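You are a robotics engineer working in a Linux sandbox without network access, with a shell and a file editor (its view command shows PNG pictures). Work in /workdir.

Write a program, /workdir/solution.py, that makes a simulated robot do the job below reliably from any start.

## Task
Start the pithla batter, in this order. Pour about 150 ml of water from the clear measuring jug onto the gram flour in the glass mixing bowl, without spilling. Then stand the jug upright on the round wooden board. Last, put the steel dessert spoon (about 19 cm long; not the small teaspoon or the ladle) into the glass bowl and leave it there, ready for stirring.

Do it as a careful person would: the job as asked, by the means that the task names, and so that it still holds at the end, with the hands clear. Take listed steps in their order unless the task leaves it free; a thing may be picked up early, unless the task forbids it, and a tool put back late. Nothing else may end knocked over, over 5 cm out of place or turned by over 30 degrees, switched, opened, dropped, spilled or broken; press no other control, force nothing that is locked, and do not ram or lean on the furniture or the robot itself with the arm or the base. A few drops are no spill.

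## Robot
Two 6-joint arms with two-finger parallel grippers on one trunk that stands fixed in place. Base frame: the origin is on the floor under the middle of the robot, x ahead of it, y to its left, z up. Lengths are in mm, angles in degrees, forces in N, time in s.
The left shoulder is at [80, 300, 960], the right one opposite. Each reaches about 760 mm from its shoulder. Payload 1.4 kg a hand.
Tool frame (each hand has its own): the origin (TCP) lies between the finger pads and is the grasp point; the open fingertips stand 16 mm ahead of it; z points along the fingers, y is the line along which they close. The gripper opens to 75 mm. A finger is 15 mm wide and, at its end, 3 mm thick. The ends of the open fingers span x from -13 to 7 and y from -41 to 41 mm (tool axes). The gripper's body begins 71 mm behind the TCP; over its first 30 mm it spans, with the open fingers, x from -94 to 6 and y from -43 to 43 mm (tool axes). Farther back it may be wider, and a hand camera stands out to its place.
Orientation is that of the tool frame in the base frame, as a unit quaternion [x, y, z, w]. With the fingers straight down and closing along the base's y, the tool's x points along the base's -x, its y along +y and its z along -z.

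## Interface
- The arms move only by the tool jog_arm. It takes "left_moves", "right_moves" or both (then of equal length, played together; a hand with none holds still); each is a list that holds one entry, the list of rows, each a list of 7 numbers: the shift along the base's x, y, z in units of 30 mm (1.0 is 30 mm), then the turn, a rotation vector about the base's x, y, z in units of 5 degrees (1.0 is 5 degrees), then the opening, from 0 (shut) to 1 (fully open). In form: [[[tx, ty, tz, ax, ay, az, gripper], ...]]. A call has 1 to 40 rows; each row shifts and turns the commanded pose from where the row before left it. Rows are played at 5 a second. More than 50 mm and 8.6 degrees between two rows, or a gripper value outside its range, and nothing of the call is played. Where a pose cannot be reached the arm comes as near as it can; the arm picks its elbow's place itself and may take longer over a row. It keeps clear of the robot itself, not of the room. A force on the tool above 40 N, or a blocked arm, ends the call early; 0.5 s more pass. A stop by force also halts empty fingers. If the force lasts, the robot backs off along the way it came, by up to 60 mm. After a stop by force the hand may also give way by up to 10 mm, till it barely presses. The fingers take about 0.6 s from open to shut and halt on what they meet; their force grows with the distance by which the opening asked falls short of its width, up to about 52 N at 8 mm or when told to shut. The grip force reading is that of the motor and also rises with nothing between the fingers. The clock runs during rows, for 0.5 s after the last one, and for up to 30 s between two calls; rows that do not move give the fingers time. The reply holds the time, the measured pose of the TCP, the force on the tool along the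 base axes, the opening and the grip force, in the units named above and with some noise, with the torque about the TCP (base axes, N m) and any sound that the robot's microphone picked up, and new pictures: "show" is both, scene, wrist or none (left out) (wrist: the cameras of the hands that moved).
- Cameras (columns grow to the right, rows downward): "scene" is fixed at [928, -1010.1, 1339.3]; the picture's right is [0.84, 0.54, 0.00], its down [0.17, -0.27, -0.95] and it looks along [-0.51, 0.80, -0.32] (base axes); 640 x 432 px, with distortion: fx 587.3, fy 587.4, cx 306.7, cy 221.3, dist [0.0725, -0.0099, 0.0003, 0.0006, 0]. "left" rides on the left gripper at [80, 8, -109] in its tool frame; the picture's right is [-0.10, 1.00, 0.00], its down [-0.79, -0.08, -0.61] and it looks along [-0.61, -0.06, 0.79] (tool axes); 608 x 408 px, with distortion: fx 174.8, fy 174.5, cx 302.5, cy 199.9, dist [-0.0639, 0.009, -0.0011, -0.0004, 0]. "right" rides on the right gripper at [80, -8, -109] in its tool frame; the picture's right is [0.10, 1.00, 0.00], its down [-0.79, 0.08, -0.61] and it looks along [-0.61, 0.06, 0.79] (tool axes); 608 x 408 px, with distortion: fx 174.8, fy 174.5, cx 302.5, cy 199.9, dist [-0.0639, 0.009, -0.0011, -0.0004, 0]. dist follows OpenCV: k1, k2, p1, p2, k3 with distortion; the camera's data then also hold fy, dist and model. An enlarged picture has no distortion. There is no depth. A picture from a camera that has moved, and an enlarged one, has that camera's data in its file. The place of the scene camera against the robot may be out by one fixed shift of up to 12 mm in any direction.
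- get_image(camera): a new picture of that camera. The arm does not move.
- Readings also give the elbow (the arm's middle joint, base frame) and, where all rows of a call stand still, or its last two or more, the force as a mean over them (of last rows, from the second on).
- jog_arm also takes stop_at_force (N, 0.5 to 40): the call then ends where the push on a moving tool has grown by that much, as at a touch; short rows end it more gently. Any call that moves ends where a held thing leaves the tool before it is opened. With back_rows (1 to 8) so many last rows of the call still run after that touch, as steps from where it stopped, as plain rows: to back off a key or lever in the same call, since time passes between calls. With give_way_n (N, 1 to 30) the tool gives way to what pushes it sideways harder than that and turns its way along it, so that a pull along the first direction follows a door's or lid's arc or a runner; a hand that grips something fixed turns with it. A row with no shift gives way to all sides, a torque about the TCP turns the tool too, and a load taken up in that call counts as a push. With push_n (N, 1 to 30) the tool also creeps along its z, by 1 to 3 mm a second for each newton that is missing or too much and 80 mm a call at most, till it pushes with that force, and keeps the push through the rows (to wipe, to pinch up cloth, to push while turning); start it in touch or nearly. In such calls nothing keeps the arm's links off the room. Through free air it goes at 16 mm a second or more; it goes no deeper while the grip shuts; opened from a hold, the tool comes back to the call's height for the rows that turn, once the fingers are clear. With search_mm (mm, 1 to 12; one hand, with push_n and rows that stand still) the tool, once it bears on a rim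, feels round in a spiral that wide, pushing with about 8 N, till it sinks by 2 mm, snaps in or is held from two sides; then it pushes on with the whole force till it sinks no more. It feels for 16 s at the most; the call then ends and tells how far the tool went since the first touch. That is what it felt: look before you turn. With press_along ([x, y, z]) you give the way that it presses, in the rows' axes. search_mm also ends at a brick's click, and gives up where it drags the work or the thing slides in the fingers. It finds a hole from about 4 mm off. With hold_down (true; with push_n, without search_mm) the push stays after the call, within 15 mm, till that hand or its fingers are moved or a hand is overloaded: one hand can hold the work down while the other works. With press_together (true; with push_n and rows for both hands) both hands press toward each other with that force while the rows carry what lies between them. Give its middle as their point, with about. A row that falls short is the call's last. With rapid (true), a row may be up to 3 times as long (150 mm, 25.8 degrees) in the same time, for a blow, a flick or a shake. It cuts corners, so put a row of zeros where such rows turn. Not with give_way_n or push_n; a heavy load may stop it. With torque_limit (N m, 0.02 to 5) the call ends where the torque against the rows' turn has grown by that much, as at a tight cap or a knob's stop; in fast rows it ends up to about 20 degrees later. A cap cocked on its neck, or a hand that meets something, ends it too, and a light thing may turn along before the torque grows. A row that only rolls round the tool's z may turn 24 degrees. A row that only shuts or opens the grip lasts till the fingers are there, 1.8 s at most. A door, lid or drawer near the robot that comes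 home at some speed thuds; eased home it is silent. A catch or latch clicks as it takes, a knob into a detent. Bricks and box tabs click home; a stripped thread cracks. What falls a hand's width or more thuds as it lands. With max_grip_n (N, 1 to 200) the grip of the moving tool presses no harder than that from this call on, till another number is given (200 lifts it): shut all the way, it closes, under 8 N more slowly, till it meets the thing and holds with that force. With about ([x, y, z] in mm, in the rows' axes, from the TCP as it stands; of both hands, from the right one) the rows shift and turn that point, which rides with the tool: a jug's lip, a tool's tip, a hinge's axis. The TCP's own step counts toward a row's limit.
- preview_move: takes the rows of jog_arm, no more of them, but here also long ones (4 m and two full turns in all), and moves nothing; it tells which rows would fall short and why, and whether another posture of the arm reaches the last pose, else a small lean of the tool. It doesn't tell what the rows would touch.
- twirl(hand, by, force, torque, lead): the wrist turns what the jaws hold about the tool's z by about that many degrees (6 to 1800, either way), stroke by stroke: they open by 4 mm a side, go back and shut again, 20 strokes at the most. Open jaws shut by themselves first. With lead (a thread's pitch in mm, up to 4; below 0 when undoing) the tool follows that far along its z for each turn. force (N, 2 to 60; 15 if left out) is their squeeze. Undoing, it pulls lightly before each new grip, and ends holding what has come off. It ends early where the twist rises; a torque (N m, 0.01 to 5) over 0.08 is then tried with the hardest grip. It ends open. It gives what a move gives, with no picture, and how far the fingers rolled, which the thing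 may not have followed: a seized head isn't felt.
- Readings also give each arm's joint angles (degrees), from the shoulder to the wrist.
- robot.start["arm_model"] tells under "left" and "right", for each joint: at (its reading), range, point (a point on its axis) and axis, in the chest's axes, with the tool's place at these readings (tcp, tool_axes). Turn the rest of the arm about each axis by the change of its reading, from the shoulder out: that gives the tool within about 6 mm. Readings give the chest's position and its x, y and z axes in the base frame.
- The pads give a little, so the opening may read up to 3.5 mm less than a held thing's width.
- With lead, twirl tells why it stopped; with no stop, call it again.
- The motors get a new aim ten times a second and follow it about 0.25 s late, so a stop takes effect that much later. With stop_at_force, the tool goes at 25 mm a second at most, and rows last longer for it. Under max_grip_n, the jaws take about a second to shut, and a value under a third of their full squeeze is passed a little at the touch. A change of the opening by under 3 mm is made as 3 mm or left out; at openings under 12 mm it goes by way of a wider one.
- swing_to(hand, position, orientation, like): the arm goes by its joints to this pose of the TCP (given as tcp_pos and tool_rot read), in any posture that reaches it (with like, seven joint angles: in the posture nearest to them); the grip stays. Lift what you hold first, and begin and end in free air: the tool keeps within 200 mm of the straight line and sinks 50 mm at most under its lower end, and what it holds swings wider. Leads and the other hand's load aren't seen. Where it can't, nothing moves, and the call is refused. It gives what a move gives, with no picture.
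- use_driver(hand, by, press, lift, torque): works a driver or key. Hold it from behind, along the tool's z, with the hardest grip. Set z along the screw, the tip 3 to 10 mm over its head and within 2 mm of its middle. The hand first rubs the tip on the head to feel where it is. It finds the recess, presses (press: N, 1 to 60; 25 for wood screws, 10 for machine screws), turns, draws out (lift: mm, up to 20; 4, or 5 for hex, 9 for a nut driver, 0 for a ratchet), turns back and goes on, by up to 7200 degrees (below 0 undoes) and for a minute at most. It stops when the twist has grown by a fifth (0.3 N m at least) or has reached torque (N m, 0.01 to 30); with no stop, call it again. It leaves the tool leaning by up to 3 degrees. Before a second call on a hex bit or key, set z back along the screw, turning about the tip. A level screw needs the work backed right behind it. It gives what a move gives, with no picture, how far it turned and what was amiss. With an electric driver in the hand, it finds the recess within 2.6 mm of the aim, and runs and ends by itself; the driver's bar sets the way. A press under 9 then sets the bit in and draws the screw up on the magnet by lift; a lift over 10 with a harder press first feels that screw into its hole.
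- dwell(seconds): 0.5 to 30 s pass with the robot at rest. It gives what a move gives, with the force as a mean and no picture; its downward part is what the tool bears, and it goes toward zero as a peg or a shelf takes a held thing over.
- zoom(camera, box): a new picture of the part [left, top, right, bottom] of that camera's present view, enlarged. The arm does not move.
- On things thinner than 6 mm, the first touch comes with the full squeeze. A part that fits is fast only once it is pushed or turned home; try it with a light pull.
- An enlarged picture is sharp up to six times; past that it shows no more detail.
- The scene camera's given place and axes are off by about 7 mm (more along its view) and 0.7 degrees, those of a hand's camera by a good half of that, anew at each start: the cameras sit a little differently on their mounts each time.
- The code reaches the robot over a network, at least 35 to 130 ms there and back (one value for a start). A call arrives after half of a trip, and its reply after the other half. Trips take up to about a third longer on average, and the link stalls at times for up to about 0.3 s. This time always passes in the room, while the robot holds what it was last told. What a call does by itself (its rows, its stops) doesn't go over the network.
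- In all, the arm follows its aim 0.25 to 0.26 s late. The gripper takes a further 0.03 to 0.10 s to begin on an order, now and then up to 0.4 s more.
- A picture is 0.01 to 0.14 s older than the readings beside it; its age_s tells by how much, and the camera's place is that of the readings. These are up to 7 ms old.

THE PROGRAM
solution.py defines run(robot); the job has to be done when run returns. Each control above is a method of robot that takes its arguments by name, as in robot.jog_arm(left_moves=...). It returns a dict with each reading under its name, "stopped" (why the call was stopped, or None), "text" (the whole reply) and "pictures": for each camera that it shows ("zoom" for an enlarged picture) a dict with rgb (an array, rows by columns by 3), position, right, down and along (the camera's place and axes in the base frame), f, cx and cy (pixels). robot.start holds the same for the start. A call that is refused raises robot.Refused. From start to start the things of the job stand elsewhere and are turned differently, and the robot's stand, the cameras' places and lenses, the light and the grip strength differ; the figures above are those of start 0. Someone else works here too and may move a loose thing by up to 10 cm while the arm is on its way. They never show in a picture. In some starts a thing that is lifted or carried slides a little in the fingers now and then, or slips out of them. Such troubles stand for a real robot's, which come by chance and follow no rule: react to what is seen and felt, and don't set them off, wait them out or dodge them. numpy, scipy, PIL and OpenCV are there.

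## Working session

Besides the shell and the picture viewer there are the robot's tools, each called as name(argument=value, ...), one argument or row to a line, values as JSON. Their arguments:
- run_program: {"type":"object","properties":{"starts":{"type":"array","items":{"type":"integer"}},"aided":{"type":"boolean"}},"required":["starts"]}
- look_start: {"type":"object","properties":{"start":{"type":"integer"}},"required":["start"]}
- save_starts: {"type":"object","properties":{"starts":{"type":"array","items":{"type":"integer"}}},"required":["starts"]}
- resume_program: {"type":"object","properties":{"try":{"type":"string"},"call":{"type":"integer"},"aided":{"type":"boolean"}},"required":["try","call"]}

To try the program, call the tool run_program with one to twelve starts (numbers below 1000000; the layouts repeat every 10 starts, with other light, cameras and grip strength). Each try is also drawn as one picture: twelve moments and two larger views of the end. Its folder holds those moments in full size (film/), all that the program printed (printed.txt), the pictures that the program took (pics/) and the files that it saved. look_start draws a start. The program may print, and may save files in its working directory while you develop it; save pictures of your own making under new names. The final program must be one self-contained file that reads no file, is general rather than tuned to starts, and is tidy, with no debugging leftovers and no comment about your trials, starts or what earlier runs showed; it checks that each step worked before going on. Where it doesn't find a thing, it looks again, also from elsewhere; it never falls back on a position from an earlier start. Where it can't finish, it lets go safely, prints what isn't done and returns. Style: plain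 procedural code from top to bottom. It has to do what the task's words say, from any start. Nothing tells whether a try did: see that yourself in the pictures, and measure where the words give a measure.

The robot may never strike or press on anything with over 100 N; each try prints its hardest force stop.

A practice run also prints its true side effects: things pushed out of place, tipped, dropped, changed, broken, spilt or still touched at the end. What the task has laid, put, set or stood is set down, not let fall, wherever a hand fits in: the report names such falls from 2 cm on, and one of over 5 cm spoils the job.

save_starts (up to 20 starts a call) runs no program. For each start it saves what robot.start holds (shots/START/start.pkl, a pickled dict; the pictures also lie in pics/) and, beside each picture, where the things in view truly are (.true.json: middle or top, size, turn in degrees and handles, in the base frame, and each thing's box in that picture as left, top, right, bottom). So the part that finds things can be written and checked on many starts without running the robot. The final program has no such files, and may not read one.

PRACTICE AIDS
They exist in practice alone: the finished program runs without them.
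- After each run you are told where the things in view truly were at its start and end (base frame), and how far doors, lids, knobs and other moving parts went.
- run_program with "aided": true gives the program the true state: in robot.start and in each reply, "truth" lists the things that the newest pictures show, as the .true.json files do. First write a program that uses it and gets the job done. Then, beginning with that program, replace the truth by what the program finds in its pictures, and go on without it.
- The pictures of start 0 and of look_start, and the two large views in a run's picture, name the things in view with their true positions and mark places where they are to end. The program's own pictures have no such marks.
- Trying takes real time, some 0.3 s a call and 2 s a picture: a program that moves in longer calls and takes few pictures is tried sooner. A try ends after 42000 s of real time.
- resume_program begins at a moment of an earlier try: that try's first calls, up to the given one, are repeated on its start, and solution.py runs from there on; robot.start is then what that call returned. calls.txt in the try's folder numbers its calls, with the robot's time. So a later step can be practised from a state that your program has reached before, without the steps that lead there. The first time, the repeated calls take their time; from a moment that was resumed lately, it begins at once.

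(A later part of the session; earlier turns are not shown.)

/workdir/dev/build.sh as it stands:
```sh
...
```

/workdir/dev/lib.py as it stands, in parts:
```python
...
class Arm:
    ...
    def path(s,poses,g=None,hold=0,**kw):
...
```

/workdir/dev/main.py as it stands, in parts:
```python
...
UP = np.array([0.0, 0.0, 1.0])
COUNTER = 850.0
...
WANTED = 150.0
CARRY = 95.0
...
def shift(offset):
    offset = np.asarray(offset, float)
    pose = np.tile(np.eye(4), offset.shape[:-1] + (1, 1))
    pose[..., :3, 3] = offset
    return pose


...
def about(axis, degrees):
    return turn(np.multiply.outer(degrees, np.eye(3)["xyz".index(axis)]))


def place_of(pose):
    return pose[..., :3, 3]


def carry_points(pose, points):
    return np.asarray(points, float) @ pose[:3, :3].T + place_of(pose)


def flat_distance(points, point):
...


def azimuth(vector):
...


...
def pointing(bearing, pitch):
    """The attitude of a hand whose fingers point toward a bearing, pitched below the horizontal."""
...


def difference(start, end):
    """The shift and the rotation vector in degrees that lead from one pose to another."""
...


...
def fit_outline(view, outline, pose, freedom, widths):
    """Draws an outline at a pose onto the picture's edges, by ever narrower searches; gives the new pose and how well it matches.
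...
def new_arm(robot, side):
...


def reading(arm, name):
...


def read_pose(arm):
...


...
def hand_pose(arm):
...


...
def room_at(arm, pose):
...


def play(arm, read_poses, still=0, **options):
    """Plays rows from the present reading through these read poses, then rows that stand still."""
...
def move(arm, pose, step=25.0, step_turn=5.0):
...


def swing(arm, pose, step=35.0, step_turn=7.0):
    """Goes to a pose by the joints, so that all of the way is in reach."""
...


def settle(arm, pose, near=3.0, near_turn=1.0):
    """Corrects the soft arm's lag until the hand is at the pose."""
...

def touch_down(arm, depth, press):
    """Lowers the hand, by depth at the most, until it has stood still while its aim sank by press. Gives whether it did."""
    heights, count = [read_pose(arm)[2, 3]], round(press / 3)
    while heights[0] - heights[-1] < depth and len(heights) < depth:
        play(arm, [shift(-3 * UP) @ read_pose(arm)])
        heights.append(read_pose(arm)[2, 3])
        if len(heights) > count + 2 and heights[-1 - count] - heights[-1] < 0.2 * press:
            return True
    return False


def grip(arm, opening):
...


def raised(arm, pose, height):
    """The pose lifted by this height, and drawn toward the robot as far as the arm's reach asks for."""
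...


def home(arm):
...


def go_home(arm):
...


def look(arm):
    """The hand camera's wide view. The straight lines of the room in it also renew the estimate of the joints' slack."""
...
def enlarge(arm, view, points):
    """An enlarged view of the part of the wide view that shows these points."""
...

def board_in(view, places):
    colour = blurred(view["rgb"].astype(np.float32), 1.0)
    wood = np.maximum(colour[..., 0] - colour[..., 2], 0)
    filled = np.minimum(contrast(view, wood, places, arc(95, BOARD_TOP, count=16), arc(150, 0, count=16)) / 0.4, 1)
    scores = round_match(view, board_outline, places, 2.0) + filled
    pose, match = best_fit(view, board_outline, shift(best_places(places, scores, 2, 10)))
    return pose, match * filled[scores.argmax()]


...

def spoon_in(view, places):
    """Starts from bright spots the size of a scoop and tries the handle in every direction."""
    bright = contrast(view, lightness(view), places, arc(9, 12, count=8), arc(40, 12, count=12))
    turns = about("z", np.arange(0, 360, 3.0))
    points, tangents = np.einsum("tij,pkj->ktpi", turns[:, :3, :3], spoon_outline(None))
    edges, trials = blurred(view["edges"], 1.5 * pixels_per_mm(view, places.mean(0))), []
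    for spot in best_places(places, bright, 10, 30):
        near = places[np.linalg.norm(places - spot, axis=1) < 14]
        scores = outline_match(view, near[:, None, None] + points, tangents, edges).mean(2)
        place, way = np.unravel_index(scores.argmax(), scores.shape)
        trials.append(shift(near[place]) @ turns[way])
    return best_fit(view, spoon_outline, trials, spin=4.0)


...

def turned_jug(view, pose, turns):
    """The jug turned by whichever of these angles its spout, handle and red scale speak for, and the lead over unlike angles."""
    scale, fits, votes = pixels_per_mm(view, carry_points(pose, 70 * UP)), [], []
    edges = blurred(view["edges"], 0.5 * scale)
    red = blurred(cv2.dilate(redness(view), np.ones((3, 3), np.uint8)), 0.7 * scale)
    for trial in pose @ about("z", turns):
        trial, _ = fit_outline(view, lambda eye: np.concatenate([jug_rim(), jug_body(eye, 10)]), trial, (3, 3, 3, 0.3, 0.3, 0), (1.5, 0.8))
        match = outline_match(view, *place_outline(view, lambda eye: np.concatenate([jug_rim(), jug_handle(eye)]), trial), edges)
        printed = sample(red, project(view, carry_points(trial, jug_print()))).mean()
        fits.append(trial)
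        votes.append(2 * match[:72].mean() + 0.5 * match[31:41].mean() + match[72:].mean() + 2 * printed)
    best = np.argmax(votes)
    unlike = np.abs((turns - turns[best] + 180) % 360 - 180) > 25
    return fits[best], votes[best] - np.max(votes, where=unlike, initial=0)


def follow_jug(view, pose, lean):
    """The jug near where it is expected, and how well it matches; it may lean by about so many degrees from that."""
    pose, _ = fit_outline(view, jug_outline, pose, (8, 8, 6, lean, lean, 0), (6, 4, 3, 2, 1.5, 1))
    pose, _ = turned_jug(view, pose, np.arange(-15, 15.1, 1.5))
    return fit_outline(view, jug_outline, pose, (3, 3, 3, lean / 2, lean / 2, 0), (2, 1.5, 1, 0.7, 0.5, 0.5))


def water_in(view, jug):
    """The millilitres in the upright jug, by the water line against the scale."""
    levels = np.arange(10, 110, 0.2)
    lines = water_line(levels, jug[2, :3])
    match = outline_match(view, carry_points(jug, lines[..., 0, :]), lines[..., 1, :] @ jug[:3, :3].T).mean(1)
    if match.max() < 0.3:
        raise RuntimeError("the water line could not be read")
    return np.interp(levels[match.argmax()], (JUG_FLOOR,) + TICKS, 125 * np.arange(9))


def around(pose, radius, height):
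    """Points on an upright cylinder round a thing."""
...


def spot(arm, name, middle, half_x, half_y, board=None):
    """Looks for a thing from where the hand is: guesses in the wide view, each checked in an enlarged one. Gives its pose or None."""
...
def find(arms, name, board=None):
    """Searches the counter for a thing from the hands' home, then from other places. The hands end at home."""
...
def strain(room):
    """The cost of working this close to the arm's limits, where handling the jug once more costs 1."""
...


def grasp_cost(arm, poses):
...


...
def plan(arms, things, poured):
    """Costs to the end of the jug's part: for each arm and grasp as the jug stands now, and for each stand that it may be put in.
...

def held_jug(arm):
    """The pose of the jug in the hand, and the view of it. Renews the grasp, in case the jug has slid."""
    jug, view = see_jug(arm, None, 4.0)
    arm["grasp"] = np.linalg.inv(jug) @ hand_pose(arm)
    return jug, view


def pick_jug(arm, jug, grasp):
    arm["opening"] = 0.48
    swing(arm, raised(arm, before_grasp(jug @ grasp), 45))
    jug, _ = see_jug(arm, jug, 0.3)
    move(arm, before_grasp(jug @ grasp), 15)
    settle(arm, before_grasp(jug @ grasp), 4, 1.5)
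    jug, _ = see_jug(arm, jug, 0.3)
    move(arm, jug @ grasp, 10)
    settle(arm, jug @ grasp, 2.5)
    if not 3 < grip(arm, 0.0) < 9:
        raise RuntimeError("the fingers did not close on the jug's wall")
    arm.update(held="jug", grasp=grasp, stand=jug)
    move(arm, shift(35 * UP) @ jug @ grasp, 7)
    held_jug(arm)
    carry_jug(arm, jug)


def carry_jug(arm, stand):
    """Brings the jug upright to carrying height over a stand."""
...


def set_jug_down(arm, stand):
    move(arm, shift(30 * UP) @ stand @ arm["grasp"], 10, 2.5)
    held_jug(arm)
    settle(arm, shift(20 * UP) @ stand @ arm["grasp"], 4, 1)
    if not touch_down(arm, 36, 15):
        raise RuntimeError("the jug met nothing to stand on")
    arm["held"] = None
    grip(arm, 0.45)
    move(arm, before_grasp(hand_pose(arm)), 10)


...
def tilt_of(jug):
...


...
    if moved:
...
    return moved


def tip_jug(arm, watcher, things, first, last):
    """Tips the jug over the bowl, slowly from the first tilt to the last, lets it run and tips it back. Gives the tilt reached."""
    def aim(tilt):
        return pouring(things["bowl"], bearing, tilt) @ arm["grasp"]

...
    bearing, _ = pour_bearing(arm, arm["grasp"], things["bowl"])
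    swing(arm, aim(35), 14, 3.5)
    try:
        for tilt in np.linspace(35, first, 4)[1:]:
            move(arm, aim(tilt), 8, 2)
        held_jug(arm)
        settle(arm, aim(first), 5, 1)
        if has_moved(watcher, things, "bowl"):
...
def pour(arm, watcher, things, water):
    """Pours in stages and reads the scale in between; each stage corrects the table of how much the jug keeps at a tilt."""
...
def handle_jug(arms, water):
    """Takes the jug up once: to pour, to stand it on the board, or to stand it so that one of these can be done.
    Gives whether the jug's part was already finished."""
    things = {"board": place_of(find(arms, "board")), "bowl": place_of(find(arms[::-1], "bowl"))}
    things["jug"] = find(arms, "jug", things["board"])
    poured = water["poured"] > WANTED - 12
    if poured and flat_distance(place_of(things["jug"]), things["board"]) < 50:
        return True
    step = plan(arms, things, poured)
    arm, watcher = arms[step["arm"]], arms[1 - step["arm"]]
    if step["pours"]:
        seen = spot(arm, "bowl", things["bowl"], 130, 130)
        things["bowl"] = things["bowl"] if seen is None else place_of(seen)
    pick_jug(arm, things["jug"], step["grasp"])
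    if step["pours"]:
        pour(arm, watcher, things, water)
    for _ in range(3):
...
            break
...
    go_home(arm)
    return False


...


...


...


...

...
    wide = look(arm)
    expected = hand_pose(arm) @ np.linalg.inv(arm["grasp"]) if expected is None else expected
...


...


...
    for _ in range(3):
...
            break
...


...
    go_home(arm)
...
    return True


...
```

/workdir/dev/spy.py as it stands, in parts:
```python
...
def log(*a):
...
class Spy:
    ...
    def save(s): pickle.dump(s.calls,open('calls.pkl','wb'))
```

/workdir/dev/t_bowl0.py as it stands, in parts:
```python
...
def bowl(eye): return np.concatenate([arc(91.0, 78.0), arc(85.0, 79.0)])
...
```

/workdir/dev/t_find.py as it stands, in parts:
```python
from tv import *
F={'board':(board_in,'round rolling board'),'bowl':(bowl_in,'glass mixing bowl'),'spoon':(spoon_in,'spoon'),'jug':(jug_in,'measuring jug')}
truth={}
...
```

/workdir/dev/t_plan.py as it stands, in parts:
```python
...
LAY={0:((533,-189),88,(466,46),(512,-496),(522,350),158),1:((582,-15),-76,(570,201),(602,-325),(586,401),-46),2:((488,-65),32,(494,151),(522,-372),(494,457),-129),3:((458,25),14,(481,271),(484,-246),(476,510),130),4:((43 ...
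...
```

```bash
cd /workdir/dev; python3 - <<'E'
s=open('p4_jug.py').read()
a=s.index('def check_bowl');b=s.index('def tip_jug')
s=s[:a]+'''def has_moved(watcher, things, name):
    """Has a hand look whether the bowl or the board has been moved, and notes its new place."""
    seen = spot(watcher, name, things[name], 130, 130)
    moved = seen is not None and flat_distance(place_of(seen), things[name]) > 28
    if moved:
        things[name] = place_of(seen)
    return moved


'''+s[b:]
s=s.replace('check_bowl(watcher, things)','has_moved(watcher, things, "bowl")')
a=s.index('    if step["pours"]:\n        pour(')
s=s[:a]+'''    if step["pours"]:
        pour(arm, watcher, things, water)
    for _ in range(3):
        step = plan(arms, things, poured or water["poured"] > WANTED - 12)
        arm["stand"] = step["stands"][np.argmin(grasp_cost(arm, step["stands"] @ arm["grasp"]) + step["rest"])]
        carry_jug(arm, arm["stand"])
        if not any([has_moved(watcher, things, name) for name in ("board", "bowl")]):
            break
    set_jug_down(arm, arm["stand"])
    go_home(arm)
    return False
'''
open('p4_jug.py','w').write(s)
E
cat > p5_spoon.py <<'E'


# The spoon. It is pinched across its handle, with the fingertips on the counter.

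def hand_points():
    """Points on the edges of the part-open fingers, the gripper's body and the camera, in the hand's frame."""
    depth = np.linspace(0, 87, 10)
    edges = [np.stack([x, side * (19 + 0.25 * depth), 16 - depth], 1) for side in (-1, 1) for x in (7 + 0 * depth, -8 - 0.9 * depth)]
    body = [[x, y, z] for x in (6, -44, -94) for y in (-43, 0, 43) for z in (-71, -101)]
    camera = [[x, y, z] for x in (62, 98) for y in (-26, 26) for z in (-91, -127)]
    return np.concatenate(edges + [body, camera])


def clearance(poses, bowl):
    """How far the hand at each pose keeps from the bowl, and its body and camera from the counter."""
    points = place_of(poses)[..., None, :] + hand_points() @ np.swapaxes(poses[..., :3, :3], -1, -2)
    out, height = flat_distance(points, bowl), points[..., 2] - COUNTER
    wall = zip((45, 58, 64, 68, 72, 75, 78, 80, 86, 92), (5, 20, 30, 40, 50, 60, 70, 80, 80, 80))
    from_wall = np.min([np.hypot(out - radius, height - level) for radius, level in wall], 0)
    return np.minimum(from_wall.min(-1), height[..., 40:].min(-1) - 10)


def spoon_grasps():
    return np.array([shift([along, 0, 16 * np.sin(np.radians(pitch)) + 8 * abs(np.cos(np.radians(pitch)))]) @ about("x", lean) @ pointing(way, pitch)
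                     for along in (-88, -68) for way in (0, 180) for pitch in range(55, 116, 10) for lean in (0, -12, 12)])


def spoon_rests(bowl):
    """Poses of the spoon with its scoop on the flour and its handle on the rim."""
    return shift([bowl[0], bowl[1], COUNTER + 17]) @ about("z", np.arange(0, 360, 15.0)) @ shift([18, 0, 0]) @ about("y", 30)


def laying_cost(arm, poses, bowl, above):
    room = np.minimum(room_at(arm, poses), room_at(arm, shift(above * UP) @ poses))
    gap = clearance(poses, bowl)
    return strain(room) + (np.maximum(20 - gap, 0) / 8) ** 2 + 20 * (gap < 5)


def plan_spoon(arms, spoon, bowl):
    grasps = spoon_grasps()
    leaning = 4 * np.abs(grasps[:, 2, 1])
    costs = np.array([laying_cost(arm, spoon @ grasps, bowl, 45) + laying_cost(arm, spoon_rests(bowl) @ grasps[:, None], bowl, 75).min(1) + leaning
                      for arm in arms])
    which, grasp = np.unravel_index(costs.argmin(), costs.shape)
    return which, grasps[grasp]


def see_spoon(arm, expected, freedom):
    wide = look(arm)
    expected = hand_pose(arm) @ np.linalg.inv(arm["grasp"]) if expected is None else expected
    view = enlarge(arm, wide, around(expected @ shift([-63, 0, 0]), 110, 15))
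    return fit_outline(view, spoon_outline, expected, freedom, (8, 6, 4, 3, 2, 1.5, 1, 0.7))


def pick_spoon(arm, spoon, grasp):
    arm["opening"] = 0.5
    swing(arm, raised(arm, spoon @ grasp, 135))
    for height in (45, 12):
        spoon, match = see_spoon(arm, spoon, (12, 12, 3, 0.3, 0.3, 4))
        if match < 0.5:
            raise RuntimeError("the spoon was not where it was expected")
        move(arm, shift((height + 10) * UP) @ spoon @ grasp, 12)
        settle(arm, shift(height * UP) @ spoon @ grasp, 3, 1.5)
    if not touch_down(arm, 30, 9):
        raise RuntimeError("the fingers did not find the counter")
    play(arm, [shift(6 * UP) @ read_pose(arm)])
    if not 2 < grip(arm, 0.0) < 15:
        raise RuntimeError("the fingers did not close on the spoon's handle")
    arm.update(held="spoon", grasp=grasp, stand=spoon)
    move(arm, shift(45 * UP) @ spoon @ grasp, 8)
    move(arm, raised(arm, spoon @ grasp, 160), 15)


def lay_spoon(arm, watcher, things):
    """Lays the spoon in the bowl, and gives the pose in which it was let go."""
    for _ in range(3):
        rests = spoon_rests(things["bowl"])
        rest = rests[laying_cost(arm, rests @ arm["grasp"], things["bowl"], 75).argmin()]
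        swing(arm, raised(arm, rest @ arm["grasp"], 125), 20, 5)
        spoon, match = see_spoon(arm, None, (5, 3, 3, 2, 6, 2))
        if match > 0.5:
            arm["grasp"] = np.linalg.inv(spoon) @ hand_pose(arm)
        if not has_moved(watcher, things, "bowl"):
            break
    move(arm, shift(80 * UP) @ rest @ arm["grasp"], 12)
    settle(arm, shift(75 * UP) @ rest @ arm["grasp"], 5, 2)
    move(arm, shift(28 * UP) @ rest @ arm["grasp"], 8)
    settle(arm, shift(22 * UP) @ rest @ arm["grasp"], 4, 2)
    touch_down(arm, 36, 6)
    spoon, arm["held"] = hand_pose(arm) @ np.linalg.inv(arm["grasp"]), None
    grip(arm, 0.35)
    move(arm, shift(75 * UP) @ hand_pose(arm), 8)
    return spoon


def handle_spoon(arms):
    """Gives whether the spoon is seen in the bowl afterwards."""
    spoon = find(arms[::-1], "spoon")
    things = {"bowl": place_of(find(arms[::-1], "bowl"))}
    which, grasp = plan_spoon(arms, spoon, things["bowl"])
    arm, watcher = arms[which], arms[1 - which]
    pick_spoon(arm, spoon, grasp)
    spoon = lay_spoon(arm, watcher, things)
    go_home(arm)
    see_spoon(arm, spoon, (10, 10, 10, 8, 6, 8))
    return True
E
cat > p6_run.py <<'E'


# The job.

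def let_go(arm):
    """Puts what the hand holds down where it last stood or was to stand, and takes the hand home."""
    if arm["held"]:
        swing(arm, raised(arm, arm["stand"] @ arm["grasp"], CARRY), 14, 3.5)
        move(arm, shift(30 * UP) @ arm["stand"] @ arm["grasp"], 10, 2.5)
        touch_down(arm, 70, 15)
        arm["held"] = None
    grip(arm, 0.45)
    go_home(arm)


def keep_trying(arms, step, tries):
    """Repeats a step until it gives that it is done. After a mishap the hands let go, and the step looks at everything anew."""
    for _ in range(tries):
        try:
            for arm in arms:
                if np.linalg.norm(difference(hand_pose(arm), home(arm))[0]) > 60:
                    let_go(arm)
            if step():
                return True
        except (RuntimeError, arms[0]["robot"].Refused) as mishap:
            print(f"Trying again, because {mishap}.")
    return False


def run(robot):
    arms = [new_arm(robot, "right"), new_arm(robot, "left")]
    water = {"poured": 0.0, "bias": 0.0}
    if not keep_trying(arms, lambda: handle_jug(arms, water), 10):
        print(f"Not done: {water['poured']:.0f} ml are poured; the jug was not seen on the board, and the spoon is not in the bowl.")
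    elif not keep_trying(arms, lambda: handle_spoon(arms), 5):
        print("Not done: the spoon was not seen in the bowl.")
    else:
        print(f"Done: {water['poured']:.0f} ml are poured, the jug stands on the board and the spoon is in the bowl.")
    keep_trying(arms, lambda: True, 3)
E
sh build.sh
cat > wrap.py <<'E'
"""development wrapper: logs selected functions of main against the truth"""
import sys,importlib.util,os,shutil,traceback
import numpy as np
from spy import *
def go(robot,entry=None):
    shutil.copy('/workdir/dev/main.py','main_used.py')
    import main as M
    R=Spy(robot);last={}
    NAMES={'jug':'measuring jug','bowl':'glass mixing bowl','board':'round rolling board','spoon':'spoon'}
    def now(): return '%3d %5.1f'%(R.n,next((c[2]['time'] for c in R.calls[::-1] if 'time' in c[2]),0))
    def tp(name):
        t=R.truth.get(NAMES[name])
        if not t: return None
        p=M.shift([*t['centre'][:2],850])@M.about('z',t['yaw'])
        return p@M.shift([{'jug':-13.5,'spoon':63}.get(name,0),0,0])
    def vs(name,p):
        t=tp(name);s='(%.0f,%.0f,%.0f)%.0f'%(*p[:3,3],M.azimuth(p[:3,0]))
        return s if t is None else s+' d(%.0f,%.0f)%.0f'%(*(p-t)[:2,3],(M.azimuth(p[:3,0])-M.azimuth(t[:3,0])+180)%360-180 if name in('jug','spoon') else 0)
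    def hook(name,after=None,before=None):
        f=getattr(M,name)
        def g(*a,**k):
            if before: before(*a,**k)
            r=f(*a,**k)
            if after: after(r,*a,**k)
            return r
        setattr(M,name,g)
    sc=[]
    for n in ('board_in','bowl_in','jug_in','spoon_in'): hook(n,lambda r,*a:sc.append('%.2f'%r[1]))
    hook('turned_jug',lambda r,v,p,t:len(t)>50 and sc.append('lead%.2f'%r[1]))
    hook('spot',lambda r,arm,name,*a:log(now(),'spot',arm['side'][0],name,' '.join(sc),None if r is None else vs(name,r)),lambda *a:sc.clear())
    hook('follow_jug',lambda r,*a:last.update(m=r[1]))
    def jugseen(r,arm,exp,lean):
        t=R.truth.get(NAMES['jug'])
        if exp is not None: log(now(),'see_jug %.2f'%last['m'],vs('jug',r[0]))
    hook('see_jug',jugseen)
    def held(r,arm):
        t=R.truth.get(NAMES['jug']);G=arm['grasp'];j=r[0]
        log(now(),'held %.2f tilt %.1f'%(last['m'],M.tilt_of(j)),'(%s)'%t['tilt'] if t else '','G r%.0f a%.0f z%.0f'%(np.hypot(*G[:2,3]),M.azimuth(G[:3,3]),G[2,3]),'az%.0f p%.0f'%(M.azimuth(G[:3,2]),-np.degrees(np.arcsin(G[2,2]))),'tip',M.carry_points(j,M.SPOUT).round(),('dc %s'%(M.carry_points(j,[13.5,0,72])-t['centre']).round()) if t else '')
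    hook('held_jug',held)
    hook('water_in',lambda r,*a:log('   WATER %.0f'%r))
    hook('tip_jug',lambda r,arm,w,th,f,l:log(now(),'TIPPED first %.1f last %.1f reached %.1f'%(f,l,r)))
    hook('pick_jug',None,lambda arm,j,g:log(now(),'PICK',arm['side'],'az %.0f'%M.azimuth((j@g)[:3,2]),'room %.0f'%M.room_at(arm,j@g)))
    hook('set_jug_down',None,lambda arm,s:log(now(),'SET',arm['side'],s[:3,3].round(),'%.0f'%M.azimuth(s[:3,0])))
    hook('grip',lambda r,arm,o:o==0 and log(now(),'grip %.1f'%r))
    hook('touch_down',lambda r,arm,*a:log(now(),'touch',r,'from %.0f to %.0f'%(last['z'],M.hand_pose(arm)[2,3]),'thing z %.0f'%(M.hand_pose(arm)@np.linalg.inv(arm['grasp']))[2,3] if arm['held'] else '',M.reading(arm,'ft_force')),lambda arm,*a:last.update(z=M.hand_pose(arm)[2,3]))
    hook('see_spoon',lambda r,arm,e,f:log(now(),'see_spoon %.2f'%r[1],vs('spoon',r[0]),'slope %.0f'%np.degrees(np.arcsin(-r[0][2,0]))))
    hook('pick_spoon',None,lambda arm,s,g:log(now(),'PICK spoon',arm['side'],g[:3,3].round(),g[:3,2].round(2).tolist(),'room %.0f'%M.room_at(arm,s@g)))
    def settled(r,arm,pose,*a):
        o,w=M.difference(M.hand_pose(arm),pose)
        if np.linalg.norm(o)>8 or np.linalg.norm(w)>2.5: log('   unsettled',o,w)
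    hook('settle',settled)
    M.print=lambda *a:(log(now(),'PRINT',*a),print(*a))
    seen={}
    note=R.note
    def note2(r):
        note(r)
        for n in ('bowl','board','spoon','jug'):
            t=R.truth.get(NAMES[n])
            if t:
                if n in seen and np.linalg.norm(np.subtract(seen[n],t['centre']))>8 and not any(isinstance(a,dict) and a['held']==n for a in last.get('arms',[])) and abs(t['centre'][2]-seen[n][2])<3: log(now(),'MOVED',n,seen[n],t['centre'])
                seen[n]=t['centre']
    R.note=note2
    hook('new_arm',lambda r,*a:last.setdefault('arms',[]).append(r))
    try: (entry or M.run)(R)
    finally: R.save()
E
cat > ../solution.py <<'E'
import sys; sys.path.insert(0,'/workdir/dev')
import wrap
def run(robot): wrap.go(robot)
E
cat > t_plan2.py <<'E'
from t_plan import *
for k,l in LAY.items():
    t=time.time();sp=shift([*l[4],850])@about('z',l[5])@shift([63,0,0]);b=np.array([*l[2],850.])
    w,g=plan_spoon(arms,sp,b);a=arms[w];rs=spoon_rests(b);c=laying_cost(a,rs@g,b,75);P=rs[c.argmin()]@g
    print(k,a['side'],g[:3,3],g[:3,2].round(2).tolist(),'pick room %.0f gap %.0f'%(room_at(a,sp@g),clearance(sp@g,b)),'lay az',15*c.argmin(),'room %.0f %.0f gap %.0f'%(room_at(a,P),room_at(a,shift(75*UP)@P),clearance(P,b)),'raised',(raised(a,sp@g,160)-sp@g)[0,3],room_at(a,raised(a,sp@g,160)).round(),(raised(a,P,125)-P)[0,3],room_at(a,raised(a,P,125)).round(),'%.1fs'%(time.time()-t))
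E
python3 t_plan2.py
```

```text
0 left [-88.    0.   17.9] [-0.42, 0.0, -0.91] pick room 32 gap 49 lay az 195 room 39 33 gap 9 raised -30.0 14.0 0.0 26.0 0.1s
1 left [-68.    0.   17.5] [0.26, 0.2, -0.94] pick room 21 gap 27 lay az 240 room 7 7 gap 17 raised -105.0 14.0 -150.0 14.0 0.1s
2 left [-88.    0.   17.9] [-0.42, 0.0, -0.91] pick room 33 gap 49 lay az 150 room 48 42 gap 9 raised -30.0 14.0 0.0 37.0 0.1s
3 left [-68.    0.   16.6] [0.09, -0.21, -0.97] pick room 31 gap 32 lay az 180 room 35 26 gap 15 raised -150.0 14.0 -15.0 15.0 0.2s
4 left [-68.    0.   17.5] [0.26, 0.2, -0.94] pick room 49 gap 35 lay az 240 room 27 18 gap 17 raised -15.0 14.0 -90.0 10.0 0.1s
5 left [-68.    0.   17.9] [0.42, -0.19, -0.89] pick room 40 gap 43 lay az 75 room 32 19 gap 25 raised 0.0 20.0 -75.0 11.0 0.1s
6 left [-88.    0.   17.5] [0.26, 0.2, -0.94] pick room 20 gap 63 lay az 225 room 0 -10 gap 11 raised -105.0 15.0 -150.0 10.0 0.1s
8 right [-88.    0.   17.9] [0.42, 0.19, -0.89] pick room 18 gap 13 lay az 285 room 9 4 gap 13 raised -105.0 16.0 -75.0 3.0 0.1s
9 left [-68.    0.   16.6] [0.09, -0.0, -1.0] pick room 27 gap 69 lay az 120 room 35 23 gap 20 raised -135.0 1.0 -45.0 15.0 0.1s
```

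```bash
cd /workdir; ls dev; wc -l dev/p*.py; cat dev/build.sh; cat solution.py
```

```text
__pycache__
build.sh
count
ds.py
feas.py
feas2.py
feas3.py
fitjug0.py
fitjug1.py
fitspoon.py
kin.py
last.sh
lib.py
main.py
manh.py
mont.py
p0_base.py
p1_see.py
p2_arm.py
p3_find.py
p4_jug.py
p5_spoon.py
p6_run.py
see.py
see_old.py
spy.py
t_bowl0.py
t_find.py
t_hand.py
t_jug.py
t_kin.py
t_off.py
t_plan.py
t_plan2.py
t_shape.py
t_yaw.py
t_yaw2.py
tv.py
wrap.py
yaw.pkl
  111 dev/p0_base.py
  210 dev/p1_see.py
  147 dev/p2_arm.py
  173 dev/p3_find.py
  229 dev/p4_jug.py
  106 dev/p5_spoon.py
   39 dev/p6_run.py
 1015 total
cd /workdir/dev; cat p0_base.py p1_see.py p2_arm.py $(ls p3_*.py p4_*.py p5_*.py p6_*.py 2>/dev/null) > main.py; python3 -c "import main"
import sys; sys.path.insert(0,'/workdir/dev')
import wrap
def run(robot): wrap.go(robot)
```

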